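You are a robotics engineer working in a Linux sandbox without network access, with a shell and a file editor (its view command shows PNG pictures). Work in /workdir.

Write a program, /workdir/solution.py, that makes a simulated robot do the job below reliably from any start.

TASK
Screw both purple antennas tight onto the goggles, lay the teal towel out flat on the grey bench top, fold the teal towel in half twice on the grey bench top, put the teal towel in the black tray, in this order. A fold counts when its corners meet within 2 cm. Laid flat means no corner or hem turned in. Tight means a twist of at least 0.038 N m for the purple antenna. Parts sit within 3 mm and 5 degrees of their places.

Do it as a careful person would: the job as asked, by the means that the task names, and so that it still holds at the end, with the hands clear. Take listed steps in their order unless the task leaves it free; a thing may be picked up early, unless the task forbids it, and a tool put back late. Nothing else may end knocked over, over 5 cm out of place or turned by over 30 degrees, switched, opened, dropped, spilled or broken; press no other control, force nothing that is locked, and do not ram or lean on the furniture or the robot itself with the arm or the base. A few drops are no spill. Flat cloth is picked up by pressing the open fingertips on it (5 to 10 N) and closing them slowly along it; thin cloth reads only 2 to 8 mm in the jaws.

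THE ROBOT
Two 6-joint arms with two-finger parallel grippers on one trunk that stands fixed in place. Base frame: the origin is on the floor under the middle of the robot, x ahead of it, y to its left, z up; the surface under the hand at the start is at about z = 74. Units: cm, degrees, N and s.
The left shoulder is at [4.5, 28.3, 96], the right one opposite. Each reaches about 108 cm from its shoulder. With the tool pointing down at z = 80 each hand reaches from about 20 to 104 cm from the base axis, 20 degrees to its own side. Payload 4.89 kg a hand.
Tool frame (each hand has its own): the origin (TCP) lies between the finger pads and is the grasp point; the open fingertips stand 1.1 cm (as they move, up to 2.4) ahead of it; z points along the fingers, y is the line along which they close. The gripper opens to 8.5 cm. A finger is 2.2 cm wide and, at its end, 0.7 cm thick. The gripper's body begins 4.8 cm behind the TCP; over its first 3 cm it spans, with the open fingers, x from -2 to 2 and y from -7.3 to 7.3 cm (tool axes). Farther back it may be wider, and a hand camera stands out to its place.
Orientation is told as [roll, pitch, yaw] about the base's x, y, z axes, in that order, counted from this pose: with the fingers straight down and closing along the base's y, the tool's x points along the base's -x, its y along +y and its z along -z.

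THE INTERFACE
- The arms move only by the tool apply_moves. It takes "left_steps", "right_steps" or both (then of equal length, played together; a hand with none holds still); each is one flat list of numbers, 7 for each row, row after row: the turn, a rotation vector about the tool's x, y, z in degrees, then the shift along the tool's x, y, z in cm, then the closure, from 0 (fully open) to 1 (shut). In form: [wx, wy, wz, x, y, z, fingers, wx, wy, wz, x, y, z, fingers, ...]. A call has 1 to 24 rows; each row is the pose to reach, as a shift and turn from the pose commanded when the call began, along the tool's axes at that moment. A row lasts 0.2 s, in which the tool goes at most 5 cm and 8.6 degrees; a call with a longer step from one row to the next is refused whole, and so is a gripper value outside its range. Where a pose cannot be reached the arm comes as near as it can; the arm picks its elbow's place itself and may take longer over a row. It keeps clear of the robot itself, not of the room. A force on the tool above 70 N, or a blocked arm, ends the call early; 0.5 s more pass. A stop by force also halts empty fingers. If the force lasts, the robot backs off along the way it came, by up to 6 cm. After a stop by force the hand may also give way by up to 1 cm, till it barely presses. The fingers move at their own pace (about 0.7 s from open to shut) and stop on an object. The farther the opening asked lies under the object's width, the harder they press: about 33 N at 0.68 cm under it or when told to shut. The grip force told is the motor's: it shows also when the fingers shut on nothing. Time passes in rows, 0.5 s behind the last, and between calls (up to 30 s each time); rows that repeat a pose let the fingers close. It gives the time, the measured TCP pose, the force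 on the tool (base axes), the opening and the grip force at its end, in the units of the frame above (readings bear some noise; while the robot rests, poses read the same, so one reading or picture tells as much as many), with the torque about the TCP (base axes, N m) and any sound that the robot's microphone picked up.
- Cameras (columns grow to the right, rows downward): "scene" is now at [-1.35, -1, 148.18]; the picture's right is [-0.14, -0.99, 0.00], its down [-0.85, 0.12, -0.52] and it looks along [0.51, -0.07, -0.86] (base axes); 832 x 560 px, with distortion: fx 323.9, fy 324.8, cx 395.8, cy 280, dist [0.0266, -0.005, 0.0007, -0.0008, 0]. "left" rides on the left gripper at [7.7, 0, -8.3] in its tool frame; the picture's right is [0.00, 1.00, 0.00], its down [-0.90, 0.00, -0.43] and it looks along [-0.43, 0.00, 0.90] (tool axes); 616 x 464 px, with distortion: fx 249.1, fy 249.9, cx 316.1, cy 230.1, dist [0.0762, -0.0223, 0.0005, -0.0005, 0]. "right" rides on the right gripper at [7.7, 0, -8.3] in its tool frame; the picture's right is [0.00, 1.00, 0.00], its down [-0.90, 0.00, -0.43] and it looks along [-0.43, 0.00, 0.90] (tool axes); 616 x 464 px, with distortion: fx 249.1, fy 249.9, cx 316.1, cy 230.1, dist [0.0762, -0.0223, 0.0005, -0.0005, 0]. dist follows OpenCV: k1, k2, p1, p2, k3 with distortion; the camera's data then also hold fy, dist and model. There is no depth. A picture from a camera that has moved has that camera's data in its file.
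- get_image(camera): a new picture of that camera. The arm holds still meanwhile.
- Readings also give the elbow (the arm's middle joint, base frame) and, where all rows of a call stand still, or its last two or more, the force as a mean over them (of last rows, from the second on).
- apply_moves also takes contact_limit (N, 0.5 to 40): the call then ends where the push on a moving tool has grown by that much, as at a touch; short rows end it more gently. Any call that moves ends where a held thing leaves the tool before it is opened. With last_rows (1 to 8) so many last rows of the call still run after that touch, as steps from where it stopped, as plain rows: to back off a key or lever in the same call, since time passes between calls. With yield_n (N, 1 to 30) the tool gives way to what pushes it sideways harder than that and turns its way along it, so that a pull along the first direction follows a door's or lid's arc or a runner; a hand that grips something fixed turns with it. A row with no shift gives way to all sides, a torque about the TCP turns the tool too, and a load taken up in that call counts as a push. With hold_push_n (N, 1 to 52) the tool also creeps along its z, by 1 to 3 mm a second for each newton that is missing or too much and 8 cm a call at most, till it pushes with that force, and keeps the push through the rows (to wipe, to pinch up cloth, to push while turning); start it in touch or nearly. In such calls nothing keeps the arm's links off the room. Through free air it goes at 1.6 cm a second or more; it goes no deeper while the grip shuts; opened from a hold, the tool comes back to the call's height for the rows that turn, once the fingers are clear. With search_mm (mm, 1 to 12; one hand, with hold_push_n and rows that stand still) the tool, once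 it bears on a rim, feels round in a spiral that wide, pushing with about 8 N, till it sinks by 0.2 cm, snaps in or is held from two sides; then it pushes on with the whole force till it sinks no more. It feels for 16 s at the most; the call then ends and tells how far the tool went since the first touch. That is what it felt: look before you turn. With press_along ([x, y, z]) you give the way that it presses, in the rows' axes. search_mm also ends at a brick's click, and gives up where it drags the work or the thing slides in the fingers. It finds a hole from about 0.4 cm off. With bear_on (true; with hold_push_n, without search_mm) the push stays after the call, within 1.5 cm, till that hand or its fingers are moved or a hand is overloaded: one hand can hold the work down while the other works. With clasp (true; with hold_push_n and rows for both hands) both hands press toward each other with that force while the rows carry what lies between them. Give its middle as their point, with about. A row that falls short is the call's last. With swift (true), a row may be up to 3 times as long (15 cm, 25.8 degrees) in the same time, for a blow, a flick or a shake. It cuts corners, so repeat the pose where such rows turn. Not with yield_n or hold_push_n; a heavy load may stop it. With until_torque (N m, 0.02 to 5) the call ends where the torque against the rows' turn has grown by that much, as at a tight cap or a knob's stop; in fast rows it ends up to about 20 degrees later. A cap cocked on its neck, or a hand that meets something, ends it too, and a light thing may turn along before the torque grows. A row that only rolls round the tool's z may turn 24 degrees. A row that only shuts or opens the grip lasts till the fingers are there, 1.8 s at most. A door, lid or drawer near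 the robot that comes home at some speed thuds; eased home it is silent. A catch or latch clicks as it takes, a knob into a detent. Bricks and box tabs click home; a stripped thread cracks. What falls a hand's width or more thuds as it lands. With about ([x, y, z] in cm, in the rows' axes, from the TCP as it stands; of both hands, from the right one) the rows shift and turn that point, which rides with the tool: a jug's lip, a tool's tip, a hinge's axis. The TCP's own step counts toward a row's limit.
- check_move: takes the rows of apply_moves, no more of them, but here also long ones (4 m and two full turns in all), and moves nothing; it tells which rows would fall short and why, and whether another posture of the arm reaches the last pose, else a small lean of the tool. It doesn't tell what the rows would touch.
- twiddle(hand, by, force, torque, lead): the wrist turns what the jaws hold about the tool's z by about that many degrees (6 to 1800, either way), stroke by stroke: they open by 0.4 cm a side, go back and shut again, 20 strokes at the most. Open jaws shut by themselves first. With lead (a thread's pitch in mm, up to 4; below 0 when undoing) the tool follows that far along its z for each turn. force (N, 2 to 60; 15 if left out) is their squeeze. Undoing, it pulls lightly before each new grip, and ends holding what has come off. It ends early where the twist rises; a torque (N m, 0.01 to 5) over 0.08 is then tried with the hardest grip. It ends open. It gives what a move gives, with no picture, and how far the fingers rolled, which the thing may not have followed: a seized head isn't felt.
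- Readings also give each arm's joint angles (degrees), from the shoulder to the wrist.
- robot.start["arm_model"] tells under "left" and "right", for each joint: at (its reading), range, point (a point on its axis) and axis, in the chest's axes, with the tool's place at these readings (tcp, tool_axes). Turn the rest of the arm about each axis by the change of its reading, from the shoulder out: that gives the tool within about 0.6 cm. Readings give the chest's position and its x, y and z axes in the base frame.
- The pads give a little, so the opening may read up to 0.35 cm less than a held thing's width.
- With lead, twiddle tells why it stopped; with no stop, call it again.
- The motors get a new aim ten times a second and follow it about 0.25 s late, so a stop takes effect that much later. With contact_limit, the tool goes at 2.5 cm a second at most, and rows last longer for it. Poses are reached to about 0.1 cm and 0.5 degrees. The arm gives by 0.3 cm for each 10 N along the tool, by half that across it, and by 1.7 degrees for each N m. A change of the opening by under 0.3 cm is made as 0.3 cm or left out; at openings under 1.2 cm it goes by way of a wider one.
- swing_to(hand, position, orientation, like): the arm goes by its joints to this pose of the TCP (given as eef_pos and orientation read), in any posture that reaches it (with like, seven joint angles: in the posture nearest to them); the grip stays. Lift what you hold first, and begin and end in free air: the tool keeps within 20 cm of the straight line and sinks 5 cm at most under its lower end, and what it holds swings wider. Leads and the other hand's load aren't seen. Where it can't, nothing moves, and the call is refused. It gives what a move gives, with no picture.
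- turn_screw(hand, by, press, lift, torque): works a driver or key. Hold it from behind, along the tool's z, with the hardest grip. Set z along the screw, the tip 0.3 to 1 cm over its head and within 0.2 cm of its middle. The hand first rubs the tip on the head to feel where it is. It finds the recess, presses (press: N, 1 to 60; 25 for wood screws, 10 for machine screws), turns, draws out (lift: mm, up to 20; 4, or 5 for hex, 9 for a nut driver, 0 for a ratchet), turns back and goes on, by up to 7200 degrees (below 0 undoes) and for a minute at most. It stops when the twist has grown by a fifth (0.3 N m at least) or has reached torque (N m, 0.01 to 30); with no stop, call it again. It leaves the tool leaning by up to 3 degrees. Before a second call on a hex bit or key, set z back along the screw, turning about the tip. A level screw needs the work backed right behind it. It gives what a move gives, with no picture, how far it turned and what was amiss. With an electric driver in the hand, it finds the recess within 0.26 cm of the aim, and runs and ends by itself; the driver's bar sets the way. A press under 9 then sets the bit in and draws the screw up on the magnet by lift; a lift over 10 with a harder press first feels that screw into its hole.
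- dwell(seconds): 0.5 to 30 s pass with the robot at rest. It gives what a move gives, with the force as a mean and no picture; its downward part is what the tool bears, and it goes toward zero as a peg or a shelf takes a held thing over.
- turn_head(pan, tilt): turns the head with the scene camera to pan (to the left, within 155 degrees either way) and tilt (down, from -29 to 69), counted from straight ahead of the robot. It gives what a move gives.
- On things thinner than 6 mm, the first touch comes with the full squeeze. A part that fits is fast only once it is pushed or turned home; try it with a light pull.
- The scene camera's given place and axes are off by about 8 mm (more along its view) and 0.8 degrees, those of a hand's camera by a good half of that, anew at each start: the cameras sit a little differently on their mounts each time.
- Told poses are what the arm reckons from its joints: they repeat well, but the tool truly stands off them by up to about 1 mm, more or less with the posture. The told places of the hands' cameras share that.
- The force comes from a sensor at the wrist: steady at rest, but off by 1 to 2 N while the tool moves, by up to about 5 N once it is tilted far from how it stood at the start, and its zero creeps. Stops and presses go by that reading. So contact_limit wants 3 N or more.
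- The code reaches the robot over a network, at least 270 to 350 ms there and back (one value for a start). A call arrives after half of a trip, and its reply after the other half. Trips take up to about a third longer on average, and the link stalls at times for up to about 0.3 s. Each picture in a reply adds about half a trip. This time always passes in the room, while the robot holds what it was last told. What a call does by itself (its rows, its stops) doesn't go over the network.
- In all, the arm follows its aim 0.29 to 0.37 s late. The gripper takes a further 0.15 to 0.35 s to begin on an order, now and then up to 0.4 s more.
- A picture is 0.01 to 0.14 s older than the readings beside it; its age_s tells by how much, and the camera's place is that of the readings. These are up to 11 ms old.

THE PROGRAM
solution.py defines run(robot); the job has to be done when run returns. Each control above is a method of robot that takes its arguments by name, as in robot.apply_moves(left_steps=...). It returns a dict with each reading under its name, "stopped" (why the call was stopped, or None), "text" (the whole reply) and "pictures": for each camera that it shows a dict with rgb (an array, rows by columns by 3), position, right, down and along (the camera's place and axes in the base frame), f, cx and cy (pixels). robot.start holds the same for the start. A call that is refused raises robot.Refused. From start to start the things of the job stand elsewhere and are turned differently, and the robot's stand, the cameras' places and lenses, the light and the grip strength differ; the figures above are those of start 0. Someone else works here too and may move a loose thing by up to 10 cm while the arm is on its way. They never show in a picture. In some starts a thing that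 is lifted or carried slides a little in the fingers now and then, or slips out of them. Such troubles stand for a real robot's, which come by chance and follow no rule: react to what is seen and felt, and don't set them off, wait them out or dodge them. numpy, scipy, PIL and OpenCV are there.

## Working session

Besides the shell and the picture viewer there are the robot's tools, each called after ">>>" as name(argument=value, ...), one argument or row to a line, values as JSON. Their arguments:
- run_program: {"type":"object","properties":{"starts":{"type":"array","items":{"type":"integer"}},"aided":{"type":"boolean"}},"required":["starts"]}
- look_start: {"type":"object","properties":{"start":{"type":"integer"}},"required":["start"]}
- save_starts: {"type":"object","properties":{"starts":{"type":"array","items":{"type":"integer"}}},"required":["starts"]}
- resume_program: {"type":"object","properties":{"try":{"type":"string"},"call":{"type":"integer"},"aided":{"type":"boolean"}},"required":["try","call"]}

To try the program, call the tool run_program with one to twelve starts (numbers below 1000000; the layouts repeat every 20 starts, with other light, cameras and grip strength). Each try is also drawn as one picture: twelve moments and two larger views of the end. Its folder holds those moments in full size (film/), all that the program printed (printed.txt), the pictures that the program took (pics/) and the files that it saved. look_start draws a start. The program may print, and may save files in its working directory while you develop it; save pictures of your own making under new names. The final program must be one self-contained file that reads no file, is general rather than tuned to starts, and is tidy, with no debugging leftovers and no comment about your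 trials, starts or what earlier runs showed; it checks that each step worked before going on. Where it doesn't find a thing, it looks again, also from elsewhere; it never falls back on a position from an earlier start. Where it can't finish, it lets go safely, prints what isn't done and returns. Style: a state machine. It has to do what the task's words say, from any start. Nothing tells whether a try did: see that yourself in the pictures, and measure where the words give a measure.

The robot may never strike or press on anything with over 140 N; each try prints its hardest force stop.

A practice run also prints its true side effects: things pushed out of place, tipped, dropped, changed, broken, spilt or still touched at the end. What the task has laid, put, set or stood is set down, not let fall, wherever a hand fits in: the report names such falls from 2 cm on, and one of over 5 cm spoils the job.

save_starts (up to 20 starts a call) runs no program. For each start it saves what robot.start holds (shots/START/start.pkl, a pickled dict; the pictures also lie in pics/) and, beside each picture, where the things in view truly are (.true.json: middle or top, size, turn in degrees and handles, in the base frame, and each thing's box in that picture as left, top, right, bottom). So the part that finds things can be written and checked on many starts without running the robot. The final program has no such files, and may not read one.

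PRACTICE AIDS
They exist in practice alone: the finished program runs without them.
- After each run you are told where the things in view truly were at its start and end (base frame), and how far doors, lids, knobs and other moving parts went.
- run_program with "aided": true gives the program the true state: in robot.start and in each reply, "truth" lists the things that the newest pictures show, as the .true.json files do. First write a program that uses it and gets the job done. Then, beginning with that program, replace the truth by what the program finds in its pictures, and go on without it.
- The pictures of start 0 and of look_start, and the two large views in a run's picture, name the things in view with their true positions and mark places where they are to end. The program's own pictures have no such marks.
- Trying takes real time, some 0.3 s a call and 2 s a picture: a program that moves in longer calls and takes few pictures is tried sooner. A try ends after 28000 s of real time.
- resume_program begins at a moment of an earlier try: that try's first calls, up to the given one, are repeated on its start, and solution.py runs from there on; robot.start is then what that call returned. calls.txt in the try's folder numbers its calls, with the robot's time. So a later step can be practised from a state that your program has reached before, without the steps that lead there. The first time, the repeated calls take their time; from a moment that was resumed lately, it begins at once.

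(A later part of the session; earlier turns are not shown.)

```bash
cd /workdir; for s in 303 304 306 307; do echo "== $s"; grep -E "^(STATE|GAP|TRAY|seen|SEEN|TOWEL)" runs/073_start$s/log.txt | cut -c1-200 | head -48; done; cat dev/e55.py 2>/dev/null || ls dev
```

```text
== 303
STATE prepare t 1
STATE inspect t 14
SEEN 0 [21.4 17.4 12.6 24.6] stray 4.0 cut [4.7 1.2 5.3 0.7] creased 85.7 area 295 []
STATE spread t 19
STATE inspect t 117
SEEN 0 [19.5 35.2 25.3 50.7] stray 8.9 cut [ 0.6 12.2  1.1  0.2] creased 23.1 area 723 [1.0, 0.23]
STATE spread t 121
STATE inspect t 186
SEEN 0 [43.  28.  41.2 30.2] stray 1.5 cut [1.7 1.4 0.6 0.1] creased 0.4 area 1224 [1.0, 0.42]
STATE fold_once t 190
STATE inspect t 245
SEEN 1 [44.5 15.5 44.2 14.9] stray 0.6 cut [1.  0.4 0.4 0.3] creased 0.0 area 668 [1.0, 1.0]
GAP left 2 views 9 tips 2 est 1.65 true 1.73 t 267.0
STATE fold_again t 267
STATE inspect t 302
SEEN 2 [21.9 16.2 22.  16. ] stray 0.7 cut [0.7 0.8 1.1 0.9] creased 0.0 area 347 []
GAP left 4 views 9 tips 3 est 0.73 true 0.64 t 328.7
STATE stow t 329
STATE check_tray t 380
SEEN tray [16.8 15.3 22.  15.9] stray 1.2 cut [1.6 0.7 2.2 0.9] creased 3.8 area 275 []
TRAY [2.7 1. ] True
STATE retrieve t 383
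STATE inspect t 415
SEEN 0 [10.3 18.1 20.9 16.8] stray 1.6 cut [0.7 1.4 2.1 2.9] creased 10.6 area 251 []
STATE spread t 420
STATE inspect t 520
SEEN 0 [50.  24.1 37.7 19. ] stray 9.2 cut [ 1.1  0.1  0.1 12.5] creased 21.4 area 718 [0.93, 0.2]
STATE spread t 523
STATE inspect t 568
SEEN 0 [29.6 42.1 29.5 43.7] stray 1.8 cut [1.5 0.1 0.1 2.8] creased 0.0 area 1260 [1.0, 0.15]
STATE spread t 573
STATE inspect t 617
SEEN 0 [43.3 29.7 41.9 29.4] stray 1.1 cut [1.1 1.4 0.2 0. ] creased 0.0 area 1259 [1.0, 0.7]
STATE fold_once t 622
STATE inspect t 667
SEEN 1 [44.9 15.2 44.1 14.8] stray 0.6 cut [1.  0.6 0.2 0.2] creased 0.0 area 663 [1.0, 1.0]
GAP left 2 views 9 tips 1 est 0.00 true 1.61 t 689.1
STATE fold_again t 689
STATE inspect t 724
SEEN 2 [23.  16.1 22.  15.4] stray 0.5 cut [0.4 0.8 0.5 0.7] creased 0.0 area 350 []
GAP left 4 views 9 tips 3 est 1.37 true 1.30 t 750.1
STATE stow t 750
STATE check_tray t 803
SEEN tray [17.5 16.1 21.7 14.7] stray 1.2 cut [0.5 0.1 2.1 0.6] creased 0.2 area 284 []
TRAY [1.5 0.4] True
STATE retrieve t 806
STATE inspect t 840
SEEN 0 [16.6 17.7 18.5 11.6] stray 1.7 cut [1.4 0.2 3.6 0.9] creased 0.0 area 234 []
== 304
STATE prepare t 1
STATE inspect t 14
SEEN 0 [24.3 22.5 20.  11.5] stray 3.3 cut [1.1 5.  2.3 3.8] creased 33.0 area 328 []
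STATE spread t 20
STATE inspect t 82
SEEN 0 [19.6 33.1 26.5 51.5] stray 9.1 cut [ 0.5 12.6  0.2  0.2] creased 27.1 area 702 [1.0, 0.3]
STATE spread t 86
STATE inspect t 130
SEEN 0 [42.6 28.3 41.2 30. ] stray 1.6 cut [1.6 2.3 1.7 0.1] creased 0.2 area 1209 [0.3]
STATE spread t 134
STATE inspect t 200
SEEN 0 [40.8 28.4 42.9 29.6] stray 1.5 cut [0.1 0.7 1.5 1.4] creased 3.2 area 1215 [1.0, 0.8]
STATE fold_once t 203
STATE inspect t 252
SEEN 0 [43.6 28.6 40.6 29.4] stray 1.7 cut [1.5 1.4 0.8 0.3] creased 0.4 area 1221 [0.62, 0.5]
STATE fold_once t 257
STATE inspect t 305
SEEN 1 [15.  44.5 14.6 44.6] stray 0.5 cut [0.4 0.2 0.8 0.3] creased 0.0 area 656 [1.0, 1.0]
GAP left 2 views 9 tips 1 est 0.00 true 2.42 t 327.4
STATE fold_again t 327
STATE inspect t 361
SEEN 2 [16.3 22.2 14.4 23. ] stray 0.7 cut [0.3 1.1 0.1 0.6] creased 0.0 area 342 []
GAP left 4 views 9 tips 2 est 1.34 true 1.39 t 387.0
STATE stow t 387
STATE check_tray t 446
SEEN tray [15.8 21.1 18.6 22.3] stray 3.6 cut [3.  4.7 1.9 0.1] creased 9.9 area 345 []
TRAY [2.8 3.5] False
STATE retrieve t 448
STATE inspect t 484
SEEN 0 [19.8 15.7 18.3 10.4] stray 1.6 cut [0.6 1.1 1.9 0.3] creased 3.7 area 248 []
STATE spread t 487
STATE inspect t 631
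SEEN 0 [12.2 37.4 11.  47.4] stray 3.2 cut [0.6 0.6 0.2 0.1] creased 28.3 area 434 []
STATE spread t 635
STATE inspect t 781
SEEN 0 [47.4 28.7 44.3  9.1] stray 3.7 cut [0.3 0.1 0.6 1.2] creased 0.0 area 873 [1.0, 1.0]
STATE spread t 784
STATE inspect t 832
SEEN 0 [43.4 29.7 42.2 29.1] stray 1.1 cut [0.9 1.1 0.2 0.1] creased 0.0 area 1261 [1.0, 1.0]
STATE fold_once t 837
STATE inspect t 887
SEEN 1 [15.3 44.  14.8 44.7] stray 0.6 cut [0.7 0.1 0.2 1. ] creased 0.0 area 663 [1.0, 1.0]
GAP left 2 views 9 tips 2 est 1.64 true 1.60 t 909.4
STATE fold_again t 909
STATE inspect t 943
SEEN 2 [22.3 16.1 22.1 15.1] stray 0.6 cut [0.3 0.6 0.8 0.4] creased 0.0 area 343 []
GAP left 4 views 9 tips 2 est 0.95 true 1.12 t 967.7
STATE stow t 968
== 306
STATE prepare t 1
STATE inspect t 10
SEEN 0 [24.  18.9 21.6 12.1] stray 5.0 cut [2.4 3.4 0.4 0.7] creased 42.7 area 317 []
STATE spread t 15
STATE inspect t 75
SEEN 0 [50.6 23.5 25.4 20.5] stray 7.1 cut [0.9 0.1 0.1 7.8] creased 44.2 area 584 [0.88]
STATE spread t 78
STATE inspect t 129
SEEN 0 [29.5 42.3 29.3 43.5] stray 1.0 cut [1.2 0.1 0.1 0.9] creased 0.2 area 1262 [1.0, 1.0]
STATE fold_once t 134
STATE inspect t 179
SEEN 1 [44.9 15.1 44.2 14.8] stray 1.0 cut [1.2 0.7 0.1 0.3] creased 0.0 area 664 [1.0, 1.0]
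GAP left 2 views 9 tips 1 est 0.00 true 1.84 t 202.2
STATE fold_again t 202
STATE inspect t 236
SEEN 2 [23.3 16.4 22.6 14.9] stray 0.5 cut [0.6 0.7 0.8 0.3] creased 0.0 area 357 []
GAP left 4 views 9 tips 3 est 1.38 true 1.32 t 264.0
STATE stow t 264
STATE check_tray t 317
SEEN tray [14.  20.6 16.5 21.2] stray 1.1 cut [0.1 0.2 0.3 1.7] creased 0.0 area 313 []
TRAY [0.7 1.1] True
GAP right 4 views 7 tips 4 est 2.82 true 1.17 t 337.3
STATE retrieve t 337
STATE recover t 359
STATE inspect t 366
STATE recover t 371
STATE inspect t 377
STATE recover t 379
STATE inspect t 385
STATE recover t 387
STATE inspect t 394
STATE recover t 395
STATE inspect t 402
STATE recover t 404
STATE inspect t 410
STATE recover t 412
STATE inspect t 418
STATE recover t 420
STATE inspect t 426
STATE recover t 428
STATE inspect t 435
STATE recover t 436
STATE inspect t 443
STATE recover t 445
STATE inspect t 451
STATE recover t 453
STATE inspect t 459
STATE recover t 461
== 307
STATE prepare t 1
STATE inspect t 14
SEEN 0 [17.8 20.7  9.  23.3] stray 2.9 cut [1.9 2.5 0.5 0.4] creased 61.0 area 287 []
STATE spread t 20
STATE inspect t 80
SEEN 0 [23.2 40.  19.6 50.7] stray 9.2 cut [ 0.1  2.4 12.5  0.1] creased 34.2 area 723 [1.0]
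STATE spread t 84
STATE inspect t 130
SEEN 0 [29.6 41.8 29.  43.5] stray 1.0 cut [1.1 0.1 0.3 1.2] creased 0.0 area 1251 [1.0, 0.95]
STATE fold_once t 135
STATE inspect t 183
SEEN 1 [15.4 44.2 14.5 44.8] stray 0.6 cut [0.9 0.2 0.2 0.9] creased 0.0 area 660 [1.0, 1.0]
GAP left 2 views 9 tips 2 est 1.71 true 1.70 t 205.2
STATE fold_again t 205
STATE inspect t 238
SEEN 2 [15.9 22.6 15.  23. ] stray 0.4 cut [0.4 0.5 0.6 0.5] creased 0.0 area 349 []
GAP left 4 views 9 tips 4 est 1.78 true 1.73 t 262.9
STATE stow t 263
STATE check_tray t 315
SEEN tray [23.1 14.9 21.7 15.8] stray 1.2 cut [1.6 0.4 0.7 0.4] creased 0.4 area 337 []
TRAY [1.2 1.4] True
GAP right 4 views 9 tips 4 est 4.53 true 4.53 t 338.7
STATE retrieve t 339
STATE inspect t 375
SEEN 0 [19.7 16.2 17.1 11.5] stray 1.2 cut [0.8 2.3 1.7 0.9] creased 12.1 area 242 []
STATE spread t 380
STATE inspect t 525
SEEN 0 [47.  31.8 41.9 11. ] stray 4.2 cut [1.  1.3 1.4 1.8] creased 5.8 area 966 [1.0, 0.5]
STATE spread t 528
STATE recover t 532
STATE inspect t 538
SEEN 0 [46.8 31.7 41.8 11.2] stray 4.1 cut [0.8 1.3 1.3 1.8] creased 5.8 area 965 [1.0, 0.53]
STATE spread t 541
STATE inspect t 600
SEEN 0 [24.8 36.6 18.9 51.9] stray 9.0 cut [ 0.   1.4 12.3  0.1] creased 35.6 area 709 [1.0, 0.25]
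STATE spread t 604
STATE inspect t 652
SEEN 0 [29.4 41.5 28.9 43.3] stray 1.2 cut [1.4 0.1 0.4 1. ] creased 0.0 area 1239 [1.0, 0.7]
STATE fold_once t 656
STATE inspect t 701
SEEN 1 [15.2 43.9 14.5 44.8] stray 0.6 cut [0.7 0.1 0.  0.8] creased 0.0 area 658 [1.0, 1.0]
GAP left 2 views 9 tips 2 est 1.66 true 1.50 t 723.0
STATE fold_again t 723
STATE inspect t 756
SEEN 2 [16.3 22.  14.4 22.7] stray 0.6 cut [0.3 1.  0.4 0.6] creased 0.0 area 339 []
GAP left 4 views 9 tips 3 est 0.89 true 0.71 t 781.2
STATE stow t 781
STATE check_tray t 834
def run(robot):
    job = Job(robot)
    A, site = job.arms, job.site
    def prepare():
        for h in HANDS: A.calibrate(h)
        A.move(job.cloth.park(LEFT)); site.survey(); job.antennas = 1; job.undone = list(STEPS[1:])
        job.place = site.teal.mean(axis=0) if len(site.teal) else job.cloth.lane(); log("SITE", site.near, site.right, site.front, job.place)
        return job.inspect
    job.prepare = prepare; job.MOST_REFOLDS = 2
    try: job.run()
    except Exception as e:
        import traceback; log(traceback.format_exc()); print("EXC", e)
```

```bash
cd /workdir; for r in 068 072 073; do for f in runs/${r}_start*/log.txt; do echo "== $f"; grep -E "^(SEEN tray|TRAY)" $f | cut -c1-120 | paste - - ; done; done; grep -n "class Rep" -A25 dev/*.py | head -90
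```

```text
== runs/068_start100/log.txt
SEEN tray [13.5 21.9 15.6 20.4] stray 1.1 cut [1.1 0.1 0.6 0.1] creased 0.0 area 309 []	TRAY [2.7 1.5] True
== runs/068_start101/log.txt
SEEN tray [21.6 15.7 21.8 13.9] stray 0.7 cut [0.1 0.3 1.3 0.4] creased 0.0 area 317 []	TRAY [1.3 0.5] True
== runs/068_start102/log.txt
SEEN tray [20.9 15.9 20.3 13.2] stray 0.8 cut [0.  0.2 1.4 0.3] creased 0.0 area 295 []	TRAY [0.3 1. ] True
== runs/068_start103/log.txt
SEEN tray [14.  20.  16.2 21.2] stray 0.9 cut [0.2 0.1 0.3 1.5] creased 0.2 area 307 []	TRAY [1.7 1.3] True
== runs/068_start104/log.txt
SEEN tray [13.6 22.6 15.4 24.4] stray 1.8 cut [0.3 0.2 1.5 3.1] creased 14.3 area 318 []	TRAY [4.2 0.9] False
SEEN tray [22.1 16.  20.7 13.9] stray 1.0 cut [0.5 0.3 1.7 0.1] creased 0.0 area 314 []	TRAY [1.9 0.1] True
== runs/068_start105/log.txt
SEEN tray [22.2 16.1 19.  13.3] stray 0.7 cut [0.4 0.4 1.3 0.5] creased 0.1 area 295 []	TRAY [ 1.3 -0.3] True
== runs/068_start106/log.txt
SEEN tray [21.  15.5 20.9 13.7] stray 0.7 cut [0.2 0.4 0.9 0.6] creased 0.1 area 305 []	TRAY [1.4 1.1] True
== runs/068_start107/log.txt
SEEN tray [23.  16.4 20.5 14.6] stray 1.1 cut [1.4 0.7 1.2 0.1] creased 0.4 area 329 []	TRAY [0.6 0.6] True
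== runs/068_start108/log.txt
SEEN tray [22.  15.5 21.1 14.7] stray 0.6 cut [0.9 0.4 1.  0.3] creased 0.0 area 323 []	TRAY [0.5 1.2] True
== runs/068_start109/log.txt
SEEN tray [21.  16.1 21.2 13.5] stray 1.1 cut [0.  0.4 1.6 0.1] creased 0.0 area 310 []	TRAY [0.7 1.1] True
== runs/068_start110/log.txt
SEEN tray [20.8 15.9 21.  13.6] stray 0.6 cut [0.1 0.2 0.9 0.5] creased 0.1 area 305 []	TRAY [0.7 1.5] True
== runs/068_start111/log.txt
SEEN tray [21.5 16.2 19.5 12.3] stray 1.0 cut [0.  0.3 1.7 0.6] creased 0.0 area 287 []	TRAY [ 1.9 -0.2] True
== runs/072_start208/log.txt
SEEN tray [12.3 20.  18.  20.6] stray 1.4 cut [0.7 0.6 0.4 2.6] creased 0.3 area 284 []	
== runs/072_start209/log.txt
SEEN tray [12.9 21.  16.5 21.3] stray 0.7 cut [0.1 0.4 0.5 1.4] creased 0.1 area 303 []	
== runs/072_start210/log.txt
SEEN tray [11.4 18.6 17.  22. ] stray 1.6 cut [0.1 0.5 0.3 2.4] creased 0.0 area 277 []	
== runs/072_start211/log.txt
SEEN tray [13.3 19.  17.  20.5] stray 1.2 cut [0.1 0.8 0.6 2.3] creased 0.4 area 283 []	
== runs/072_start212/log.txt
SEEN tray [20.3 16.1 20.  14.2] stray 0.9 cut [0.1 0.2 1.5 0.4] creased 0.0 area 302 []	
== runs/072_start213/log.txt
SEEN tray [14.1 20.  15.8 21. ] stray 0.8 cut [0.1 0.3 0.2 1.3] creased 0.0 area 303 []	
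== runs/072_start214/log.txt
SEEN tray [12.5 19.2 16.6 21. ] stray 1.3 cut [0.3 0.5 0.4 2.1] creased 0.0 area 283 []	
== runs/072_start215/log.txt
SEEN tray [13.5 20.5 16.7 21.2] stray 0.9 cut [0.4 0.2 0.1 1.4] creased 0.1 area 310 []	
== runs/072_start216/log.txt
== runs/072_start217/log.txt
SEEN tray [17.  16.3 21.9 14. ] stray 1.0 cut [0.3 0.1 1.9 0.9] creased 0.2 area 282 []	
== runs/072_start218/log.txt
SEEN tray [19.9 15.7 21.5 13.3] stray 1.7 cut [0.4 0.4 1.3 0.8] creased 0.5 area 299 []	
== runs/072_start219/log.txt
SEEN tray [19.8 16.8 20.8 13.9] stray 1.0 cut [0.1 0.3 1.6 0.5] creased 0.0 area 308 []	
== runs/073_start300/log.txt
SEEN tray [20.8 16.7 21.2 13.8] stray 1.0 cut [0.2 0.4 1.6 0.5] creased 0.0 area 314 []	TRAY [1.6 0. ] True
== runs/073_start301/log.txt
SEEN tray [20.  17.  20.4 12.7] stray 1.3 cut [0.8 0.1 1.7 0.4] creased 0.0 area 299 []	TRAY [1.2 1.6] True
== runs/073_start302/log.txt
SEEN tray [22.  15.6 20.2 12.9] stray 0.7 cut [0.4 0.2 0.9 0.1] creased 0.6 area 297 []	TRAY [0.6 1.2] True
SEEN tray [19.8 16.6 21.2 13.7] stray 0.9 cut [0.3 0.3 1.5 0.6] creased 0.0 area 305 []	TRAY [1.7 0.5] True
== runs/073_start303/log.txt
SEEN tray [16.8 15.3 22.  15.9] stray 1.2 cut [1.6 0.7 2.2 0.9] creased 3.8 area 275 []	TRAY [2.7 1. ] True
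SEEN tray [17.5 16.1 21.7 14.7] stray 1.2 cut [0.5 0.1 2.1 0.6] creased 0.2 area 284 []	TRAY [1.5 0.4] True
SEEN tray [20.2 16.1 20.7 14.5] stray 1.1 cut [0.1 0.2 1.2 0.9] creased 0.0 area 310 []	TRAY [1.6 1. ] True
== runs/073_start304/log.txt
SEEN tray [15.8 21.1 18.6 22.3] stray 3.6 cut [3.  4.7 1.9 0.1] creased 9.9 area 345 []	TRAY [2.8 3.5] False
SEEN tray [19.2 16.3 21.  15. ] stray 1.1 cut [0.9 0.3 1.7 0.7] creased 0.6 area 306 []	TRAY [1.3 0.6] True
== runs/073_start305/log.txt
SEEN tray [14.4 20.5 15.9 20.7] stray 1.0 cut [0.5 0.5 0.2 0.8] creased 0.0 area 311 []	TRAY [0.7 1.5] True
SEEN tray [14.1 21.7 16.4 20.5] stray 0.7 cut [0.7 0.6 0.3 1.1] creased 0.0 area 316 []	TRAY [-0.   2.4] True
== runs/073_start306/log.txt
SEEN tray [14.  20.6 16.5 21.2] stray 1.1 cut [0.1 0.2 0.3 1.7] creased 0.0 area 313 []	TRAY [0.7 1.1] True
== runs/073_start307/log.txt
SEEN tray [23.1 14.9 21.7 15.8] stray 1.2 cut [1.6 0.4 0.7 0.4] creased 0.4 area 337 []	TRAY [1.2 1.4] True
SEEN tray [11.7 19.4 18.5 22.4] stray 2.4 cut [0.8 0.3 1.2 2.8] creased 0.2 area 302 []	TRAY [1.4 0.4] True
SEEN tray [18.8 16.1 22.1 13.9] stray 1.0 cut [0.  0.2 1.5 1.4] creased 0.4 area 299 []	TRAY [3.1 1.2] True
== runs/073_start312/log.txt
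SEEN tray [21.5 16.6 22.  12.6] stray 1.1 cut [0.1 0.4 1.8 0. ] creased 0.0 area 313 []	TRAY [1.6 1.9] True
== runs/073_start315/log.txt
SEEN tray [21.5 16.1 20.3 13.1] stray 1.0 cut [0.7 0.6 1.6 0.1] creased 1.3 area 293 []	TRAY [1.7 0.9] True
== runs/073_start316/log.txt
SEEN tray [21.  15.7 21.3 14.7] stray 0.6 cut [0.2 0.2 1.1 0.5] creased 0.0 area 319 []	TRAY [0.8 0.4] True
SEEN tray [14.  19.3 16.  20.9] stray 0.9 cut [0.9 0.6 0.3 1.3] creased 0.1 area 298 []	TRAY [1.3 1.8] True
== runs/073_start319/log.txt
SEEN tray [21.  15.5 21.7 13.9] stray 1.0 cut [0.5 0.3 0.9 0.5] creased 0.0 area 315 []	TRAY [1.2 0.5] True
dev/e24.py:45:class Rep3:
dev/e24.py-46-    def __init__(s, A, held_y=None):
dev/e24.py-47-        c = corners_now(A); s.A = A; i = np.argsort(c[:, 1]); s.order = sorted(i[:2], key=lambda k: c[k, 2]) + sorted(i[2:], key=lambda k: -c[k, 2])
dev/e24.py-48-    def __call__(s, name, origin=None):
dev/e24.py-49-        c = corners_now(s.A); o = c[:, :2].mean(axis=0) if origin is None else origin
dev/e24.py-50-        log(name, " ".join("%s(%.1f %.1f %.1f)" % (n, *(c[i, :2] - o), c[i, 2] - 74) for n, i in zip(("3i", "4o", "1o", "2i"), s.order)), "m%.1f" % spatial.distance.pdist(c[:, :2]).max(), tw(s.A)[1:])
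dev/e24.py-51-def drape(W, t, length, layers, bite, lead):
dev/e24.py-52-    A, site = W.arms, W.site; frame = t.frame(); k = right_end(frame, length); ahead = np.array([1.0, 0.0]); s = length / TOWEL_LONG
dev/e24.py-53-    corners = {LEFT: corner_of(frame, k), RIGHT: corner_of(frame, k + 1)}; width = sides_of(frame)[k]
dev/e24.py-54-    start = np.array([max(site.front - 0.5, 37.0 if layers == 1 else 41.0), max(site.right - 3.0, 1.0) + TOWEL_SHORT / 2])
dev/e24.py-55-    W.rep = rep = Rep2(A, 1) if layers == 1 else Rep3(A); rep("START")
dev/e24.py-56-    turning = wrap(90.0 - azimuth(corners[LEFT].tip - corners[RIGHT].tip)); yaws = {}
dev/e24.py-57-    for h, c in corners.items():
dev/e24.py-58-        later = start + (0.0, SIDE[h] * width / 2); yaws[h] = azimuth(c.inward)
dev/e24.py-59-        if abs(A.wrist_turn(h, later, yaws[h] + turning)) > 110: yaws[h] = A.easier_yaw(h, c.tip, yaws[h], later, turning)
dev/e24.py-60-    corners = W.pinch(corners, yaws, layers, bite); W.link_hands(); rep("GRIP", corners[lead].tip)
dev/e24.py-61-    middle, line, _ = W.line()
dev/e24.py-62-    W.carry([(middle[:2] + 3 * heading(line - 90), 14.0 * s, line), (start + 6 * ahead, length + 4, 90), (start, length + 2, 90)], step=4.5)
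dev/e24.py-63-    W.tauten(width if layers == 1 else W.span + 1.0); rep("HANG", start)
dev/e24.py-64-    for attempt in range(3):
dev/e24.py-65-        W.carry([(start + run * s * ahead, clearance * s + (layers - 1) * 0.7, 90) for run, clearance in ((6, TOWEL_LONG - 6), (28, 23), (P["far"], 17), (24, 12), (19, 9))])
dev/e24.py-66-        tips = {}
dev/e24.py-67-        for h in HANDS:
dev/e24.py-68-            expected = Corner(start + (9.0 * s, SIDE[h] * width / 2), (1.0, -SIDE[h]))
dev/e24.py-69-            tips[h] = Towel(A.view(h), site.z + layers * CLOTH).corner_near(expected, 9.0).tip
dev/e24.py-70-        skew = tips[LEFT][0] - tips[RIGHT][0]; log("  under", (tips[LEFT] - start).round(1), (tips[RIGHT] - start).round(1), "skew %.1f len %.1f span %.1f" % (skew, norm(tips[LEFT] - tips[RIGHT]), W.span)); rep("UNDER", tips[lead])
--
dev/e28.py:5:class Rep4:
dev/e28.py-6-    def __init__(s, A):
dev/e28.py-7-        c = corners_now(A); s.A = A; i = np.argsort(c[:, 1]); s.order = sorted(i[:2], key=lambda k: -c[k, 2]) + sorted(i[2:], key=lambda k: c[k, 2])
dev/e28.py-8-    def __call__(s, name, origin=None):
dev/e28.py-9-        c = corners_now(s.A); o = c[:, :2].mean(axis=0) if origin is None else origin
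dev/e28.py-10-        log(name, " ".join("%s(%.1f %.1f %.1f)" % (n, *(c[i, :2] - o), c[i, 2] - 74) for n, i in zip(("4o", "3i", "2i", "1o"), s.order)), "m%.1f" % spatial.distance.pdist(c[:, :2]).max(), tw(s.A)[1:])
dev/e28.py-11-def drape_long(W, t):
dev/e28.py-12-    A, site = W.arms, W.site; frame = t.frame(); ahead = np.array([1.0, 0.0])
dev/e28.py-13-    k = min((k for k in range(4) if sides_of(frame)[k] > 36), key=lambda k: frame[k, 0] + frame[(k + 1) % 4, 0])
dev/e28.py-14-    start = np.array([max(site.front - 2.0, 41.0), max(site.right + 2.0, 3.0) + TOWEL_LONG / 2])
dev/e28.py-15-    W.rep = rep = Rep2(A, 1)
dev/e28.py-16-    W.take_edge({LEFT: corner_of(frame, k), RIGHT: corner_of(frame, k + 1)}, start)
dev/e28.py-17-    middle, line, _ = W.line()
dev/e28.py-18-    W.carry([(middle[:2] + 4 * ahead, 12.0, line), (start + 6 * ahead, TOWEL_SHORT + 4, 90), (start, TOWEL_SHORT + 2, 90)], step=4.5)
dev/e28.py-19-    W.tauten(TOWEL_LONG)
dev/e28.py-20-    W.carry([(start + run * ahead, clearance, 90) for run, clearance in ((4, TOWEL_SHORT - 4), (19, 15.6), (P["far"], 11.5), (18, 9), (14.5, 7.5))])
dev/e28.py-21-    tips = {h: Towel(A.view(h), site.z + CLOTH).corner_near(Corner(start + (6.5, SIDE[h] * TOWEL_LONG / 2), (1.0, -SIDE[h])), 8.0).tip for h in HANDS}
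dev/e28.py-22-    log("  under", (tips[LEFT] - start).round(1), (tips[RIGHT] - start).round(1), "span %.1f" % W.span)
dev/e28.py-23-    line = azimuth(tips[LEFT] - tips[RIGHT]); back = heading(line - 90)
dev/e28.py-24-    end = (tips[LEFT] + tips[RIGHT]) / 2 - 0.1 * back
dev/e28.py-25-    W.carry([(end + 4 * back, 5.0, line), (end + 1.2 * back, 2.1, line), (end, 0.6, line)], step=1.5)
dev/e28.py-26-    W.release(HANDS); rep("FOLD1", tips[LEFT])
dev/e28.py-27-    return end + 7 * back
dev/e28.py-28-def drape_strip(W, t):
dev/e28.py-29-    A, site = W.arms, W.site; frame = t.frame(); k = right_end(frame, TOWEL_LONG); ahead = np.array([1.0, 0.0])
dev/e28.py-30-    corners = {LEFT: corner_of(frame, k), RIGHT: corner_of(frame, k + 1)}; yaws = {h: azimuth(c.inward) for h, c in corners.items()}
--
dev/f2.py:2:class Rep:
dev/f2.py-3-    def __init__(s, A, origin, way, across):
dev/f2.py-4-        c = corners_now(A); s.A, s.o, s.w, s.a = A, origin, way, across
dev/f2.py-5-        u = (c[:, :2] - origin) @ way; i = np.argsort(-u); lo = sorted(i[:2], key=lambda k: c[k, 2]); hi = sorted(i[2:], key=lambda k: -c[k, 2])
dev/f2.py-6-        s.order = [lo[0], lo[1], hi[0], hi[1]]
dev/f2.py-7-    def __call__(s, name):
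dev/f2.py-8-        c = corners_now(s.A); log(name, " ".join("%s(%.1f %.1f %.1f)" % (n, (c[i, :2] - s.o) @ s.w, (c[i, :2] - s.o) @ s.a, c[i, 2] - 74) for n, i in zip("CDBA", s.order)), "max %.1f" % spatial.distance.pdist(c[:, :2]).max(), tw(s.A)[1:], "F %.1f" % norm(s.A.force(LEFT)))
dev/f2.py-9-def twist_fold(W, frame, twist, slack, back, low, length=TOWEL_SHORT, hands=HANDS, bite=1.0):
dev/f2.py-10-    arms, site = W.arms, W.site
dev/f2.py-11-    k = W.right_end(frame, length)
dev/f2.py-12-    corners = {h: c for h, c in ((LEFT, corner_of(frame, k)), (RIGHT, corner_of(frame, k + 1))) if h in hands}
dev/f2.py-13-    yaws = {hand: azimuth(corner.inward) for hand, corner in corners.items()}
dev/f2.py-14-    way, across = unit(frame[k - 1] - frame[k] + frame[(k + 2) % 4] - frame[(k + 1) % 4]), unit(frame[(k + 1) % 4] - frame[k])
dev/f2.py-15-    rep = Rep(arms, frame[k - 1], way, across); rep("START")
dev/f2.py-16-    W.pinch(corners, yaws, 2, bite); rep("GRIP")
dev/f2.py-17-    first = {hand: arms.aim[hand].position[:2] for hand in corners}
dev/f2.py-18-    sense = np.sign(np.cross(way, across)); q = length / TOWEL_SHORT
dev/f2.py-19-    def arc(stations):
dev/f2.py-20-        arms.move({hand: [arms.upright(hand, at(first[hand] + shift - (hand == RIGHT) * slack * min(1, 2 * part) * across, W.height(clearance)), yaws[hand] + SIDE[hand] * sense * twist * part, 0.0)
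dev/f2.py-21-                          for shift, clearance, part in stations] for hand in corners}, step=2.5)
dev/f2.py-22-        W.confirm(corners)
dev/f2.py-23-    arc([(2 * q * way, 5.5 * q, 0.1), (6 * q * way, 10.0 * q, 0.3), (11 * q * way, 12.5 * q, 0.5), (16 * q * way, 11.5 * q, 0.7), ((length - 9) * way, 9.0, 1.0)])
dev/f2.py-24-    tip = Towel(arms.view(LEFT), site.z + 2 * CLOTH).corner_near(corner_of(frame, k - 1)).tip; rep("MID")
dev/f2.py-25-    end = tip - back * way + 0.7 * across - first[LEFT]
dev/f2.py-26-    arc([(end - 2.5 * way, low + 3.5, 1), (end, low, 1)]); arms.view(LEFT); rep("SET")
dev/f2.py-27-    W.release(corners); rep("FOLD2"); arms.view(LEFT)
--
dev/f4.py:6:class Rep3(Rep):
dev/f4.py-7-    pass
dev/f4.py-8-def hem_pinch(W, hand, hem, inward, yaw, depth, tilt=6.0, fixed=1.0, push=6.0):
dev/f4.py-9-    """closing along inward; the inner finger lands depth inside the hem"""
dev/f4.py-10-    arms = W.arms; opening = depth + 1.0
dev/f4.py-11-    axes = attitude(yaw, tilt, azimuth(inward)); rise = np.sin(np.radians(tilt))
dev/f4.py-12-    spot = W.press({hand: hem + (depth - opening / 2) * inward}, {hand: axes}, opening, (opening / 2 + 0.35) * rise, push)[hand]
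dev/f4.py-13-    for _ in range(4):
dev/f4.py-14-        widths = [*np.arange(arms.width(hand) - 0.4, 1.4, -0.4), *[0.0] * 5]
```

```bash
cd /workdir; grep -n -B22 -A3 "SEEN tray" runs/073_start303/log.txt | cut -c1-260 | head -90; cat dev/build.sh; cat dev/final.sh; ls runs/073_start303 runs/073_start303/pics | head -40
```

```text
52-  press ['0.28 3.7', '0.28 1.9']
53-  press ['0.17 4.9', '0.08 6.3']
54-GRIP C(42.6 -0.1 0.3) D(43.1 0.3 0.8) B(2.9 0.5 4.8) A(2.7 2.0 4.5) max 40.4 (0.49, 79.8) F 1.0
55-   w [0.66, 0.66]
56-   drawn 10 [1.2 0.3] [45.6 29. ]
57-UNDER C(-0.4 -0.5 0.3) D(0.0 -0.1 0.8) B(-9.2 -0.7 11.9) A(-9.5 0.8 11.8) max 9.6 (0.27, 87.0) F 1.1
58-LAID C(-0.4 -0.5 0.3) D(0.0 -0.2 1.1) B(-3.3 0.2 4.4) A(-3.6 1.7 4.5) max 4.1 (0.25, 79.6) F 2.7
59-OPEN C(-0.4 -0.6 0.3) D(0.1 -0.2 0.8) B(-0.3 -0.1 2.1) A(-2.0 1.4 4.5) max 2.7 (0.26, 78.5) F 1.0
60-FOLD2 C(-0.4 -0.6 0.3) D(0.1 -0.2 0.7) B(-0.3 -0.2 1.8) A(-0.4 -0.3 2.4) max 0.6 (0.26, 77.7) F 0.9
61-STATE inspect t 302
62-LOOK [53.4 19.2] ([[45.0, 28.6, 74.3], [45.4, 29.1, 74.7], [45.4, 28.7, 75.8], [45.3, 28.6, 76.4]], 0.26, 77.7)
63-SEEN 2 [21.9 16.2 22.  16. ] stray 0.7 cut [0.7 0.8 1.1 0.9] creased 0.0 area 347 []
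64-GAP left 4 views 9 tips 3 est 0.73 true 0.64 t 328.7
65-STATE stow t 329
66-  press ['0.00 0.9']
67-  press ['-0.18 4.1']
68-PQ right 0 4 ang 90 w 1.29 along -2.0 lat -0.4 z 1.9 t 357.5
69-SGRIP C(-0.7 0.5 3.0) D(-1.1 -0.0 5.3) B(-1.3 0.3 6.4) A(-1.8 0.5 6.8) max 1.1 (0.21, 81.9) F 1.3
70-HANG C(-7.0 7.3 38.1) D(-8.6 8.6 39.2) B(-9.3 9.6 39.4) A(-9.9 9.9 39.2) max 3.9 (0.09, 113.4) F 0.9
71-STOWED C(-0.8 0.5 0.9) D(-0.8 0.2 3.4) B(-1.0 0.8 4.4) A(-1.6 1.3 5.5) max 1.3 (0.18, 80.4) F 0.8
72-END C(-2.4 -0.0 0.7) D(-1.1 0.8 0.7) B(-1.0 1.0 1.5) A(-0.5 1.3 2.3) max 2.4 (0.21, 79.5) F 1.1
73-STATE check_tray t 380
74:SEEN tray [16.8 15.3 22.  15.9] stray 1.2 cut [1.6 0.7 2.2 0.9] creased 3.8 area 275 []
75-TRAY [2.7 1. ] True
76-STATE retrieve t 383
77-STOP stopped in row 12 (right hand): the force on the tool changed by as much as was asked; the commanded pose now lies on the row's line, as far t: 398.2 | left_eef_pos: [40.04, 59.94, 104.04] | left_orientation: [-0.2, -0.1, 0.0] | left_ft_force: [-0.5, 0
--
133-  press ['-0.03 6.9', '0.16 7.2']
134-GRIP C(42.8 -0.3 0.5) D(43.5 0.1 0.7) B(2.9 0.6 5.2) A(2.7 1.9 4.7) max 40.8 (0.49, 79.5) F 2.3
135-   w [0.45, 1.33]
136-   drawn 11 [1.  0.2] [45.8 28.5]
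137-UNDER C(-0.6 -0.5 0.4) D(0.1 -0.1 0.7) B(-9.1 -0.5 12.4) A(-9.3 0.7 12.0) max 9.5 (0.26, 86.9) F 1.3
138-LAID C(-0.5 -0.6 0.4) D(0.2 -0.1 0.7) B(-3.4 0.2 5.1) A(-3.6 1.4 4.6) max 4.1 (0.25, 79.6) F 2.8
139-OPEN C(-0.5 -0.6 0.4) D(0.1 -0.1 0.5) B(0.8 -0.5 0.9) A(-1.9 -0.8 3.3) max 2.7 (0.26, 77.8) F 1.7
140-FOLD2 C(-0.5 -0.6 0.3) D(0.1 -0.1 0.5) B(0.8 -0.5 0.9) A(-0.3 -0.9 2.1) max 1.3 (0.26, 77.8) F 1.1
141-STATE inspect t 724
142-LOOK [53.3 18.9] ([[45.3, 29.3, 74.9], [44.9, 28.2, 76.1], [45.2, 28.0, 74.3], [45.7, 28.6, 74.5]], 0.26, 77.8)
143-SEEN 2 [23.  16.1 22.  15.4] stray 0.5 cut [0.4 0.8 0.5 0.7] creased 0.0 area 350 []
144-GAP left 4 views 9 tips 3 est 1.37 true 1.30 t 750.1
145-STATE stow t 750
146-  press ['0.00 0.0']
147-  press ['-0.22 2.5']
148-  press ['-0.32 5.3']
149-PQ right 0 4 ang 90 w 1.12 along -2.1 lat -0.3 z -1.3 t 780.5
150-SGRIP C(-0.7 0.5 3.5) D(0.4 1.0 3.2) B(0.3 0.8 3.8) A(-0.6 0.8 8.0) max 1.2 (0.22, 82.1) F 1.5
151-HANG C(-7.5 7.8 38.7) D(-6.4 8.2 38.9) B(-6.9 8.4 39.2) A(-10.3 11.0 40.1) max 4.8 (0.1, 114.1) F 1.6
152-STOWED C(-1.1 0.8 2.2) D(-0.2 1.1 1.9) B(0.0 1.0 2.5) A(-1.2 1.1 6.5) max 1.2 (0.2, 80.9) F 1.2
153-END C(-1.0 0.9 0.7) D(-0.4 1.3 0.8) B(0.1 2.1 0.9) A(0.1 1.2 3.0) max 1.6 (0.22, 78.8) F 1.1
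154-STATE check_tray t 803
155:SEEN tray [17.5 16.1 21.7 14.7] stray 1.2 cut [0.5 0.1 2.1 0.6] creased 0.2 area 284 []
156-TRAY [1.5 0.4] True
157-STATE retrieve t 806
158-STOP stopped in row 12 (right hand): the force on the tool changed by as much as was asked; the commanded pose now lies on the row's line, as far t: 821.3 | left_eef_pos: [39.91, 59.95, 104.0] | left_orientation: [-0.2, 0.0, 0.2] | left_ft_force: [-0.7, 0.
--
203-  press ['0.28 1.9', '0.28 4.1']
204-  press ['0.08 5.1', '0.19 5.6']
205-GRIP C(42.5 -0.4 0.3) D(42.9 -0.1 1.0) B(3.0 0.7 4.9) A(1.8 0.5 3.1) max 41.0 (0.49, 79.3) F 1.8
206-   w [0.73, 1.4]
207-   drawn 10 [0.7 0.2] [45.3 29.2]
208-UNDER C(-0.5 -0.6 0.3) D(-0.1 -0.3 1.0) B(-9.1 0.0 12.0) A(-10.4 -0.3 10.3) max 10.3 (0.27, 86.4) F 1.2
209-LAID C(-0.5 -0.6 0.3) D(-0.1 -0.3 1.0) B(-3.3 0.3 4.6) A(-4.7 0.1 2.9) max 4.6 (0.25, 79.0) F 0.8
210-OPEN C(-0.5 -0.6 0.3) D(-0.1 -0.4 0.8) B(0.2 -0.2 1.3) A(0.2 -0.4 2.7) max 0.8 (0.26, 78.3) F 1.6
211-FOLD2 C(-0.5 -0.6 0.3) D(-0.1 -0.4 0.8) B(0.2 -0.2 1.3) A(0.2 -0.4 2.7) max 0.8 (0.26, 78.3) F 0.9
212-STATE inspect t 1102
213-LOOK [52.7 19.2] ([[45.1, 29.4, 75.3], [44.9, 29.4, 76.7], [44.7, 28.7, 74.3], [44.9, 29.1, 74.8]], 0.26, 78.3)
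214-SEEN 2 [22.7 15.7 21.3 15.7] stray 0.5 cut [0.6 0.6 0.6 0.4] creased 0.0 area 341 []
215-GAP left 4 views 9 tips 3 est 0.68 true 0.81 t 1127.1
216-STATE stow t 1127
217-  press ['0.00 0.4']
218-  press ['-0.20 3.4']
219-PQ right 0 4 ang 90 w 1.19 along -2.8 lat -0.0 z 0.3 t 1155.3
220-SGRIP C(-0.6 0.5 3.6) D(-1.0 0.0 5.2) B(-1.2 0.6 6.7) A(-2.0 0.8 8.1) max 1.3 (0.21, 82.1) F 1.3
221-HANG C(-8.0 7.9 39.0) D(-9.4 8.6 39.7) B(-10.3 9.9 39.6) A(-11.8 10.8 39.5) max 4.7 (0.1, 113.7) F 1.6
222-STOWED C(-0.7 0.8 1.7) D(-0.6 0.8 3.4) B(-1.3 1.4 5.4) A(-2.2 1.5 6.9) max 1.7 (0.2, 80.9) F 1.2
223-END C(-0.7 0.6 0.7) D(0.2 1.8 1.3) B(0.2 2.1 1.9) A(0.5 2.0 2.5) max 1.8 (0.24, 78.6) F 1.3
224-STATE check_tray t 1177
225:SEEN tray [20.2 16.1 20.7 14.5] stray 1.1 cut [0.1 0.2 1.2 0.9] creased 0.0 area 310 []
226-TRAY [1.6 1. ] True
227-GAP right 4 views 9 tips 3 est 1.62 true 1.84 t 1200.5
#!/bin/bash
# build.sh experiment.py... : library + dev helpers + experiment
cd /workdir; cat src/[a-y]_*.py dev/util.py $(for f in "$@"; do echo dev/$f; done) > solution.py; python3 -m py_compile solution.py; date
#!/bin/bash
cd /workdir; cat src/[a-y]_*.py | grep -v '  # dev$' > solution.py; python3 -m py_compile solution.py; grep -n 'log(\b\|P\["\|rep\b\|truth' solution.py | grep -v np.log; python3 -m pyflakes solution.py 2>/dev/null; wc -l solution.py; date
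runs/073_start303:
calls.txt
film
film.png
log.txt
pics
printed.txt
ring1.pkl
ring2.pkl
ring3.pkl
ring4.pkl
ring5.pkl
ring6.pkl
ring7.pkl
solution.py

runs/073_start303/pics:
000_left.json
000_left.png
000_right.json
000_right.png
000_scene.json
000_scene.png
003_left.json
003_left.png
005_right.json
005_right.png
009_right.json
009_right.png
012_right.json
012_right.png
014_left.json
014_left.png
017_left.json
017_left.png
029_right.json
029_right.png
036_left.json
036_left.png
051_right.json
```

```bash
cd /workdir; cat dev/crop.py; for s in 303 304 307 306; do grep -E "^(STATE check_tray|END|STOWED|SGRIP|PQ right . 4)" runs/073_start$s/log.txt | cut -c1-150; echo; done; grep -n "get_image" runs/073_start303/calls.txt | sed -n 1,200p | awk '{print}' | grep right | head -60 | cut -c1-100
```

```text
import cv2,sys,numpy as np,os
# crop.py out cols size files... : crop round the teal blob
out,cols,size=sys.argv[1],int(sys.argv[2]),int(sys.argv[3]); ims=[]
for f in sys.argv[4:]:
    im=cv2.imread(f); b,g,r=[im[...,k].astype(int) for k in range(3)]
    m=((g-r>25)&(b-r>15)).astype(np.uint8); n,l,st,c=cv2.connectedComponentsWithStats(m); k=1+np.argmax(st[1:,4]); x,y,w,h=st[k,:4]; s=max(w,h)//2+12; cx,cy=x+w//2,y+h//2
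    im=cv2.copyMakeBorder(im,400,400,400,400,0)[cy+400-s:cy+400+s,cx+400-s:cx+400+s]; im=cv2.resize(im,(size,size),interpolation=cv2.INTER_CUBIC)
    cv2.putText(im,f.split("_start")[-1].split("/")[0]+":"+os.path.basename(f)[:-4],(3,14),0,0.5,(0,255,255),1); ims.append(im)
while len(ims)%cols: ims.append(ims[0]*0)
cv2.imwrite(out,np.vstack([np.hstack(ims[i:i+cols]) for i in range(0,len(ims),cols)]))
PQ right 0 4 ang 90 w 1.29 along -2.0 lat -0.4 z 1.9 t 357.5
SGRIP C(-0.7 0.5 3.0) D(-1.1 -0.0 5.3) B(-1.3 0.3 6.4) A(-1.8 0.5 6.8) max 1.1 (0.21, 81.9) F 1.3
STOWED C(-0.8 0.5 0.9) D(-0.8 0.2 3.4) B(-1.0 0.8 4.4) A(-1.6 1.3 5.5) max 1.3 (0.18, 80.4) F 0.8
END C(-2.4 -0.0 0.7) D(-1.1 0.8 0.7) B(-1.0 1.0 1.5) A(-0.5 1.3 2.3) max 2.4 (0.21, 79.5) F 1.1
STATE check_tray t 380
PQ right 0 4 ang 90 w 1.12 along -2.1 lat -0.3 z -1.3 t 780.5
SGRIP C(-0.7 0.5 3.5) D(0.4 1.0 3.2) B(0.3 0.8 3.8) A(-0.6 0.8 8.0) max 1.2 (0.22, 82.1) F 1.5
STOWED C(-1.1 0.8 2.2) D(-0.2 1.1 1.9) B(0.0 1.0 2.5) A(-1.2 1.1 6.5) max 1.2 (0.2, 80.9) F 1.2
END C(-1.0 0.9 0.7) D(-0.4 1.3 0.8) B(0.1 2.1 0.9) A(0.1 1.2 3.0) max 1.6 (0.22, 78.8) F 1.1
STATE check_tray t 803
PQ right 0 4 ang 90 w 1.19 along -2.8 lat -0.0 z 0.3 t 1155.3
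SGRIP C(-0.6 0.5 3.6) D(-1.0 0.0 5.2) B(-1.2 0.6 6.7) A(-2.0 0.8 8.1) max 1.3 (0.21, 82.1) F 1.3
STOWED C(-0.7 0.8 1.7) D(-0.6 0.8 3.4) B(-1.3 1.4 5.4) A(-2.2 1.5 6.9) max 1.7 (0.2, 80.9) F 1.2
END C(-0.7 0.6 0.7) D(0.2 1.8 1.3) B(0.2 2.1 1.9) A(0.5 2.0 2.5) max 1.8 (0.24, 78.6) F 1.3
STATE check_tray t 1177

PQ right 0 4 ang 90 w 1.03 along -2.8 lat -0.3 z 0.2 t 422.9
SGRIP C(-1.2 0.4 2.7) D(-0.2 0.8 4.2) B(-0.4 0.3 4.7) A(-0.8 0.1 5.1) max 1.1 (0.22, 80.6) F 0.1
STOWED C(-13.8 22.1 3.6) D(-0.4 1.0 2.4) B(-0.9 0.1 2.7) A(-1.1 0.4 3.4) max 25.5 (0.23, 79.9) F 0.3
END C(-13.7 22.1 3.7) D(-0.2 1.5 0.7) B(-0.1 1.4 1.3) A(-0.5 1.2 1.8) max 24.7 (0.26, 80.2) F 0.5
STATE check_tray t 446
PQ right 0 4 ang 90 w 0.97 along -2.8 lat 0.5 z -0.4 t 996.3
SGRIP C(-1.2 -0.2 3.6) D(-0.5 0.5 4.5) B(-1.2 0.1 6.1) A(-1.8 0.8 8.0) max 1.4 (0.21, 82.0) F 1.2
STOWED C(-0.3 0.4 1.5) D(-0.0 1.0 2.7) B(-0.1 1.0 4.6) A(-1.4 1.5 6.2) max 1.6 (0.2, 80.4) F 1.2
END C(0.4 1.6 0.7) D(-0.3 1.1 0.8) B(-0.0 1.3 1.9) A(-0.5 1.2 2.8) max 0.9 (0.23, 78.6) F 1.2
STATE check_tray t 1019

PQ right 0 4 ang 90 w 0.88 along -1.8 lat -0.3 z -2.1 t 292.5
SGRIP C(-0.9 1.1 2.8) D(0.2 1.1 2.8) B(-0.2 0.4 6.1) A(-0.7 1.6 7.4) max 1.3 (0.22, 82.6) F 0.7
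STOWED C(-2.7 0.4 0.6) D(-0.4 0.8 1.2) B(-1.0 0.1 4.3) A(-1.5 1.6 6.1) max 2.3 (0.23, 80.9) F 0.7
END C(-2.9 -0.2 0.9) D(0.1 1.3 0.9) B(0.9 2.1 1.3) A(0.4 2.9 2.0) max 4.5 (0.27, 77.7) F 0.7
STATE check_tray t 315
PQ right 0 4 ang 90 w 1.00 along -2.4 lat -0.6 z 0.9 t 811.2
SGRIP C(-0.7 0.2 2.5) D(0.1 0.7 3.3) B(0.1 0.6 4.9) A(-1.4 0.3 5.8) max 1.5 (0.21, 81.2) F 1.4
STOWED C(-10.7 -2.6 0.7) D(0.2 0.5 1.7) B(0.4 1.0 3.1) A(-1.1 0.5 4.5) max 11.7 (0.22, 80.4) F 1.3
END C(-10.8 -2.6 0.7) D(0.1 1.2 1.7) B(0.1 1.1 2.4) A(0.2 1.5 4.7) max 11.7 (0.24, 79.3) F 1.2
STATE check_tray t 834
PQ right 0 4 ang 90 w 1.04 along -2.0 lat -0.9 z 0.9 t 1197.3
SGRIP C(-1.1 -0.1 2.9) D(-0.5 0.5 3.6) B(-2.1 0.3 5.8) A(-1.9 1.2 6.9) max 1.7 (0.21, 81.4) F 1.5
STOWED C(-1.3 0.2 0.6) D(-0.4 0.7 1.8) B(-1.8 0.3 3.3) A(-1.4 1.5 5.2) max 1.4 (0.21, 79.9) F 1.4
END C(-0.3 1.3 0.8) D(-0.1 1.4 2.1) B(0.2 1.9 2.9) A(-0.5 1.7 4.1) max 0.8 (0.23, 79.1) F 1.4
STATE check_tray t 1220

PQ right 0 4 ang 90 w 1.23 along -1.8 lat -0.1 z -0.2 t 293.2
SGRIP C(-0.6 0.3 4.6) D(0.3 0.3 4.4) B(1.1 0.8 5.3) A(0.3 -0.2 6.4) max 1.7 (0.22, 81.5) F 0.6
STOWED C(-1.1 0.7 2.8) D(-0.4 0.8 2.5) B(0.4 1.2 3.9) A(-1.2 0.3 5.1) max 1.8 (0.21, 80.2) F 1.0
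END C(-1.1 -0.5 1.6) D(-0.5 0.5 1.0) B(-0.2 0.1 1.6) A(-0.3 0.3 2.7) max 1.2 (0.24, 78.6) F 0.5
STATE check_tray t 317
```

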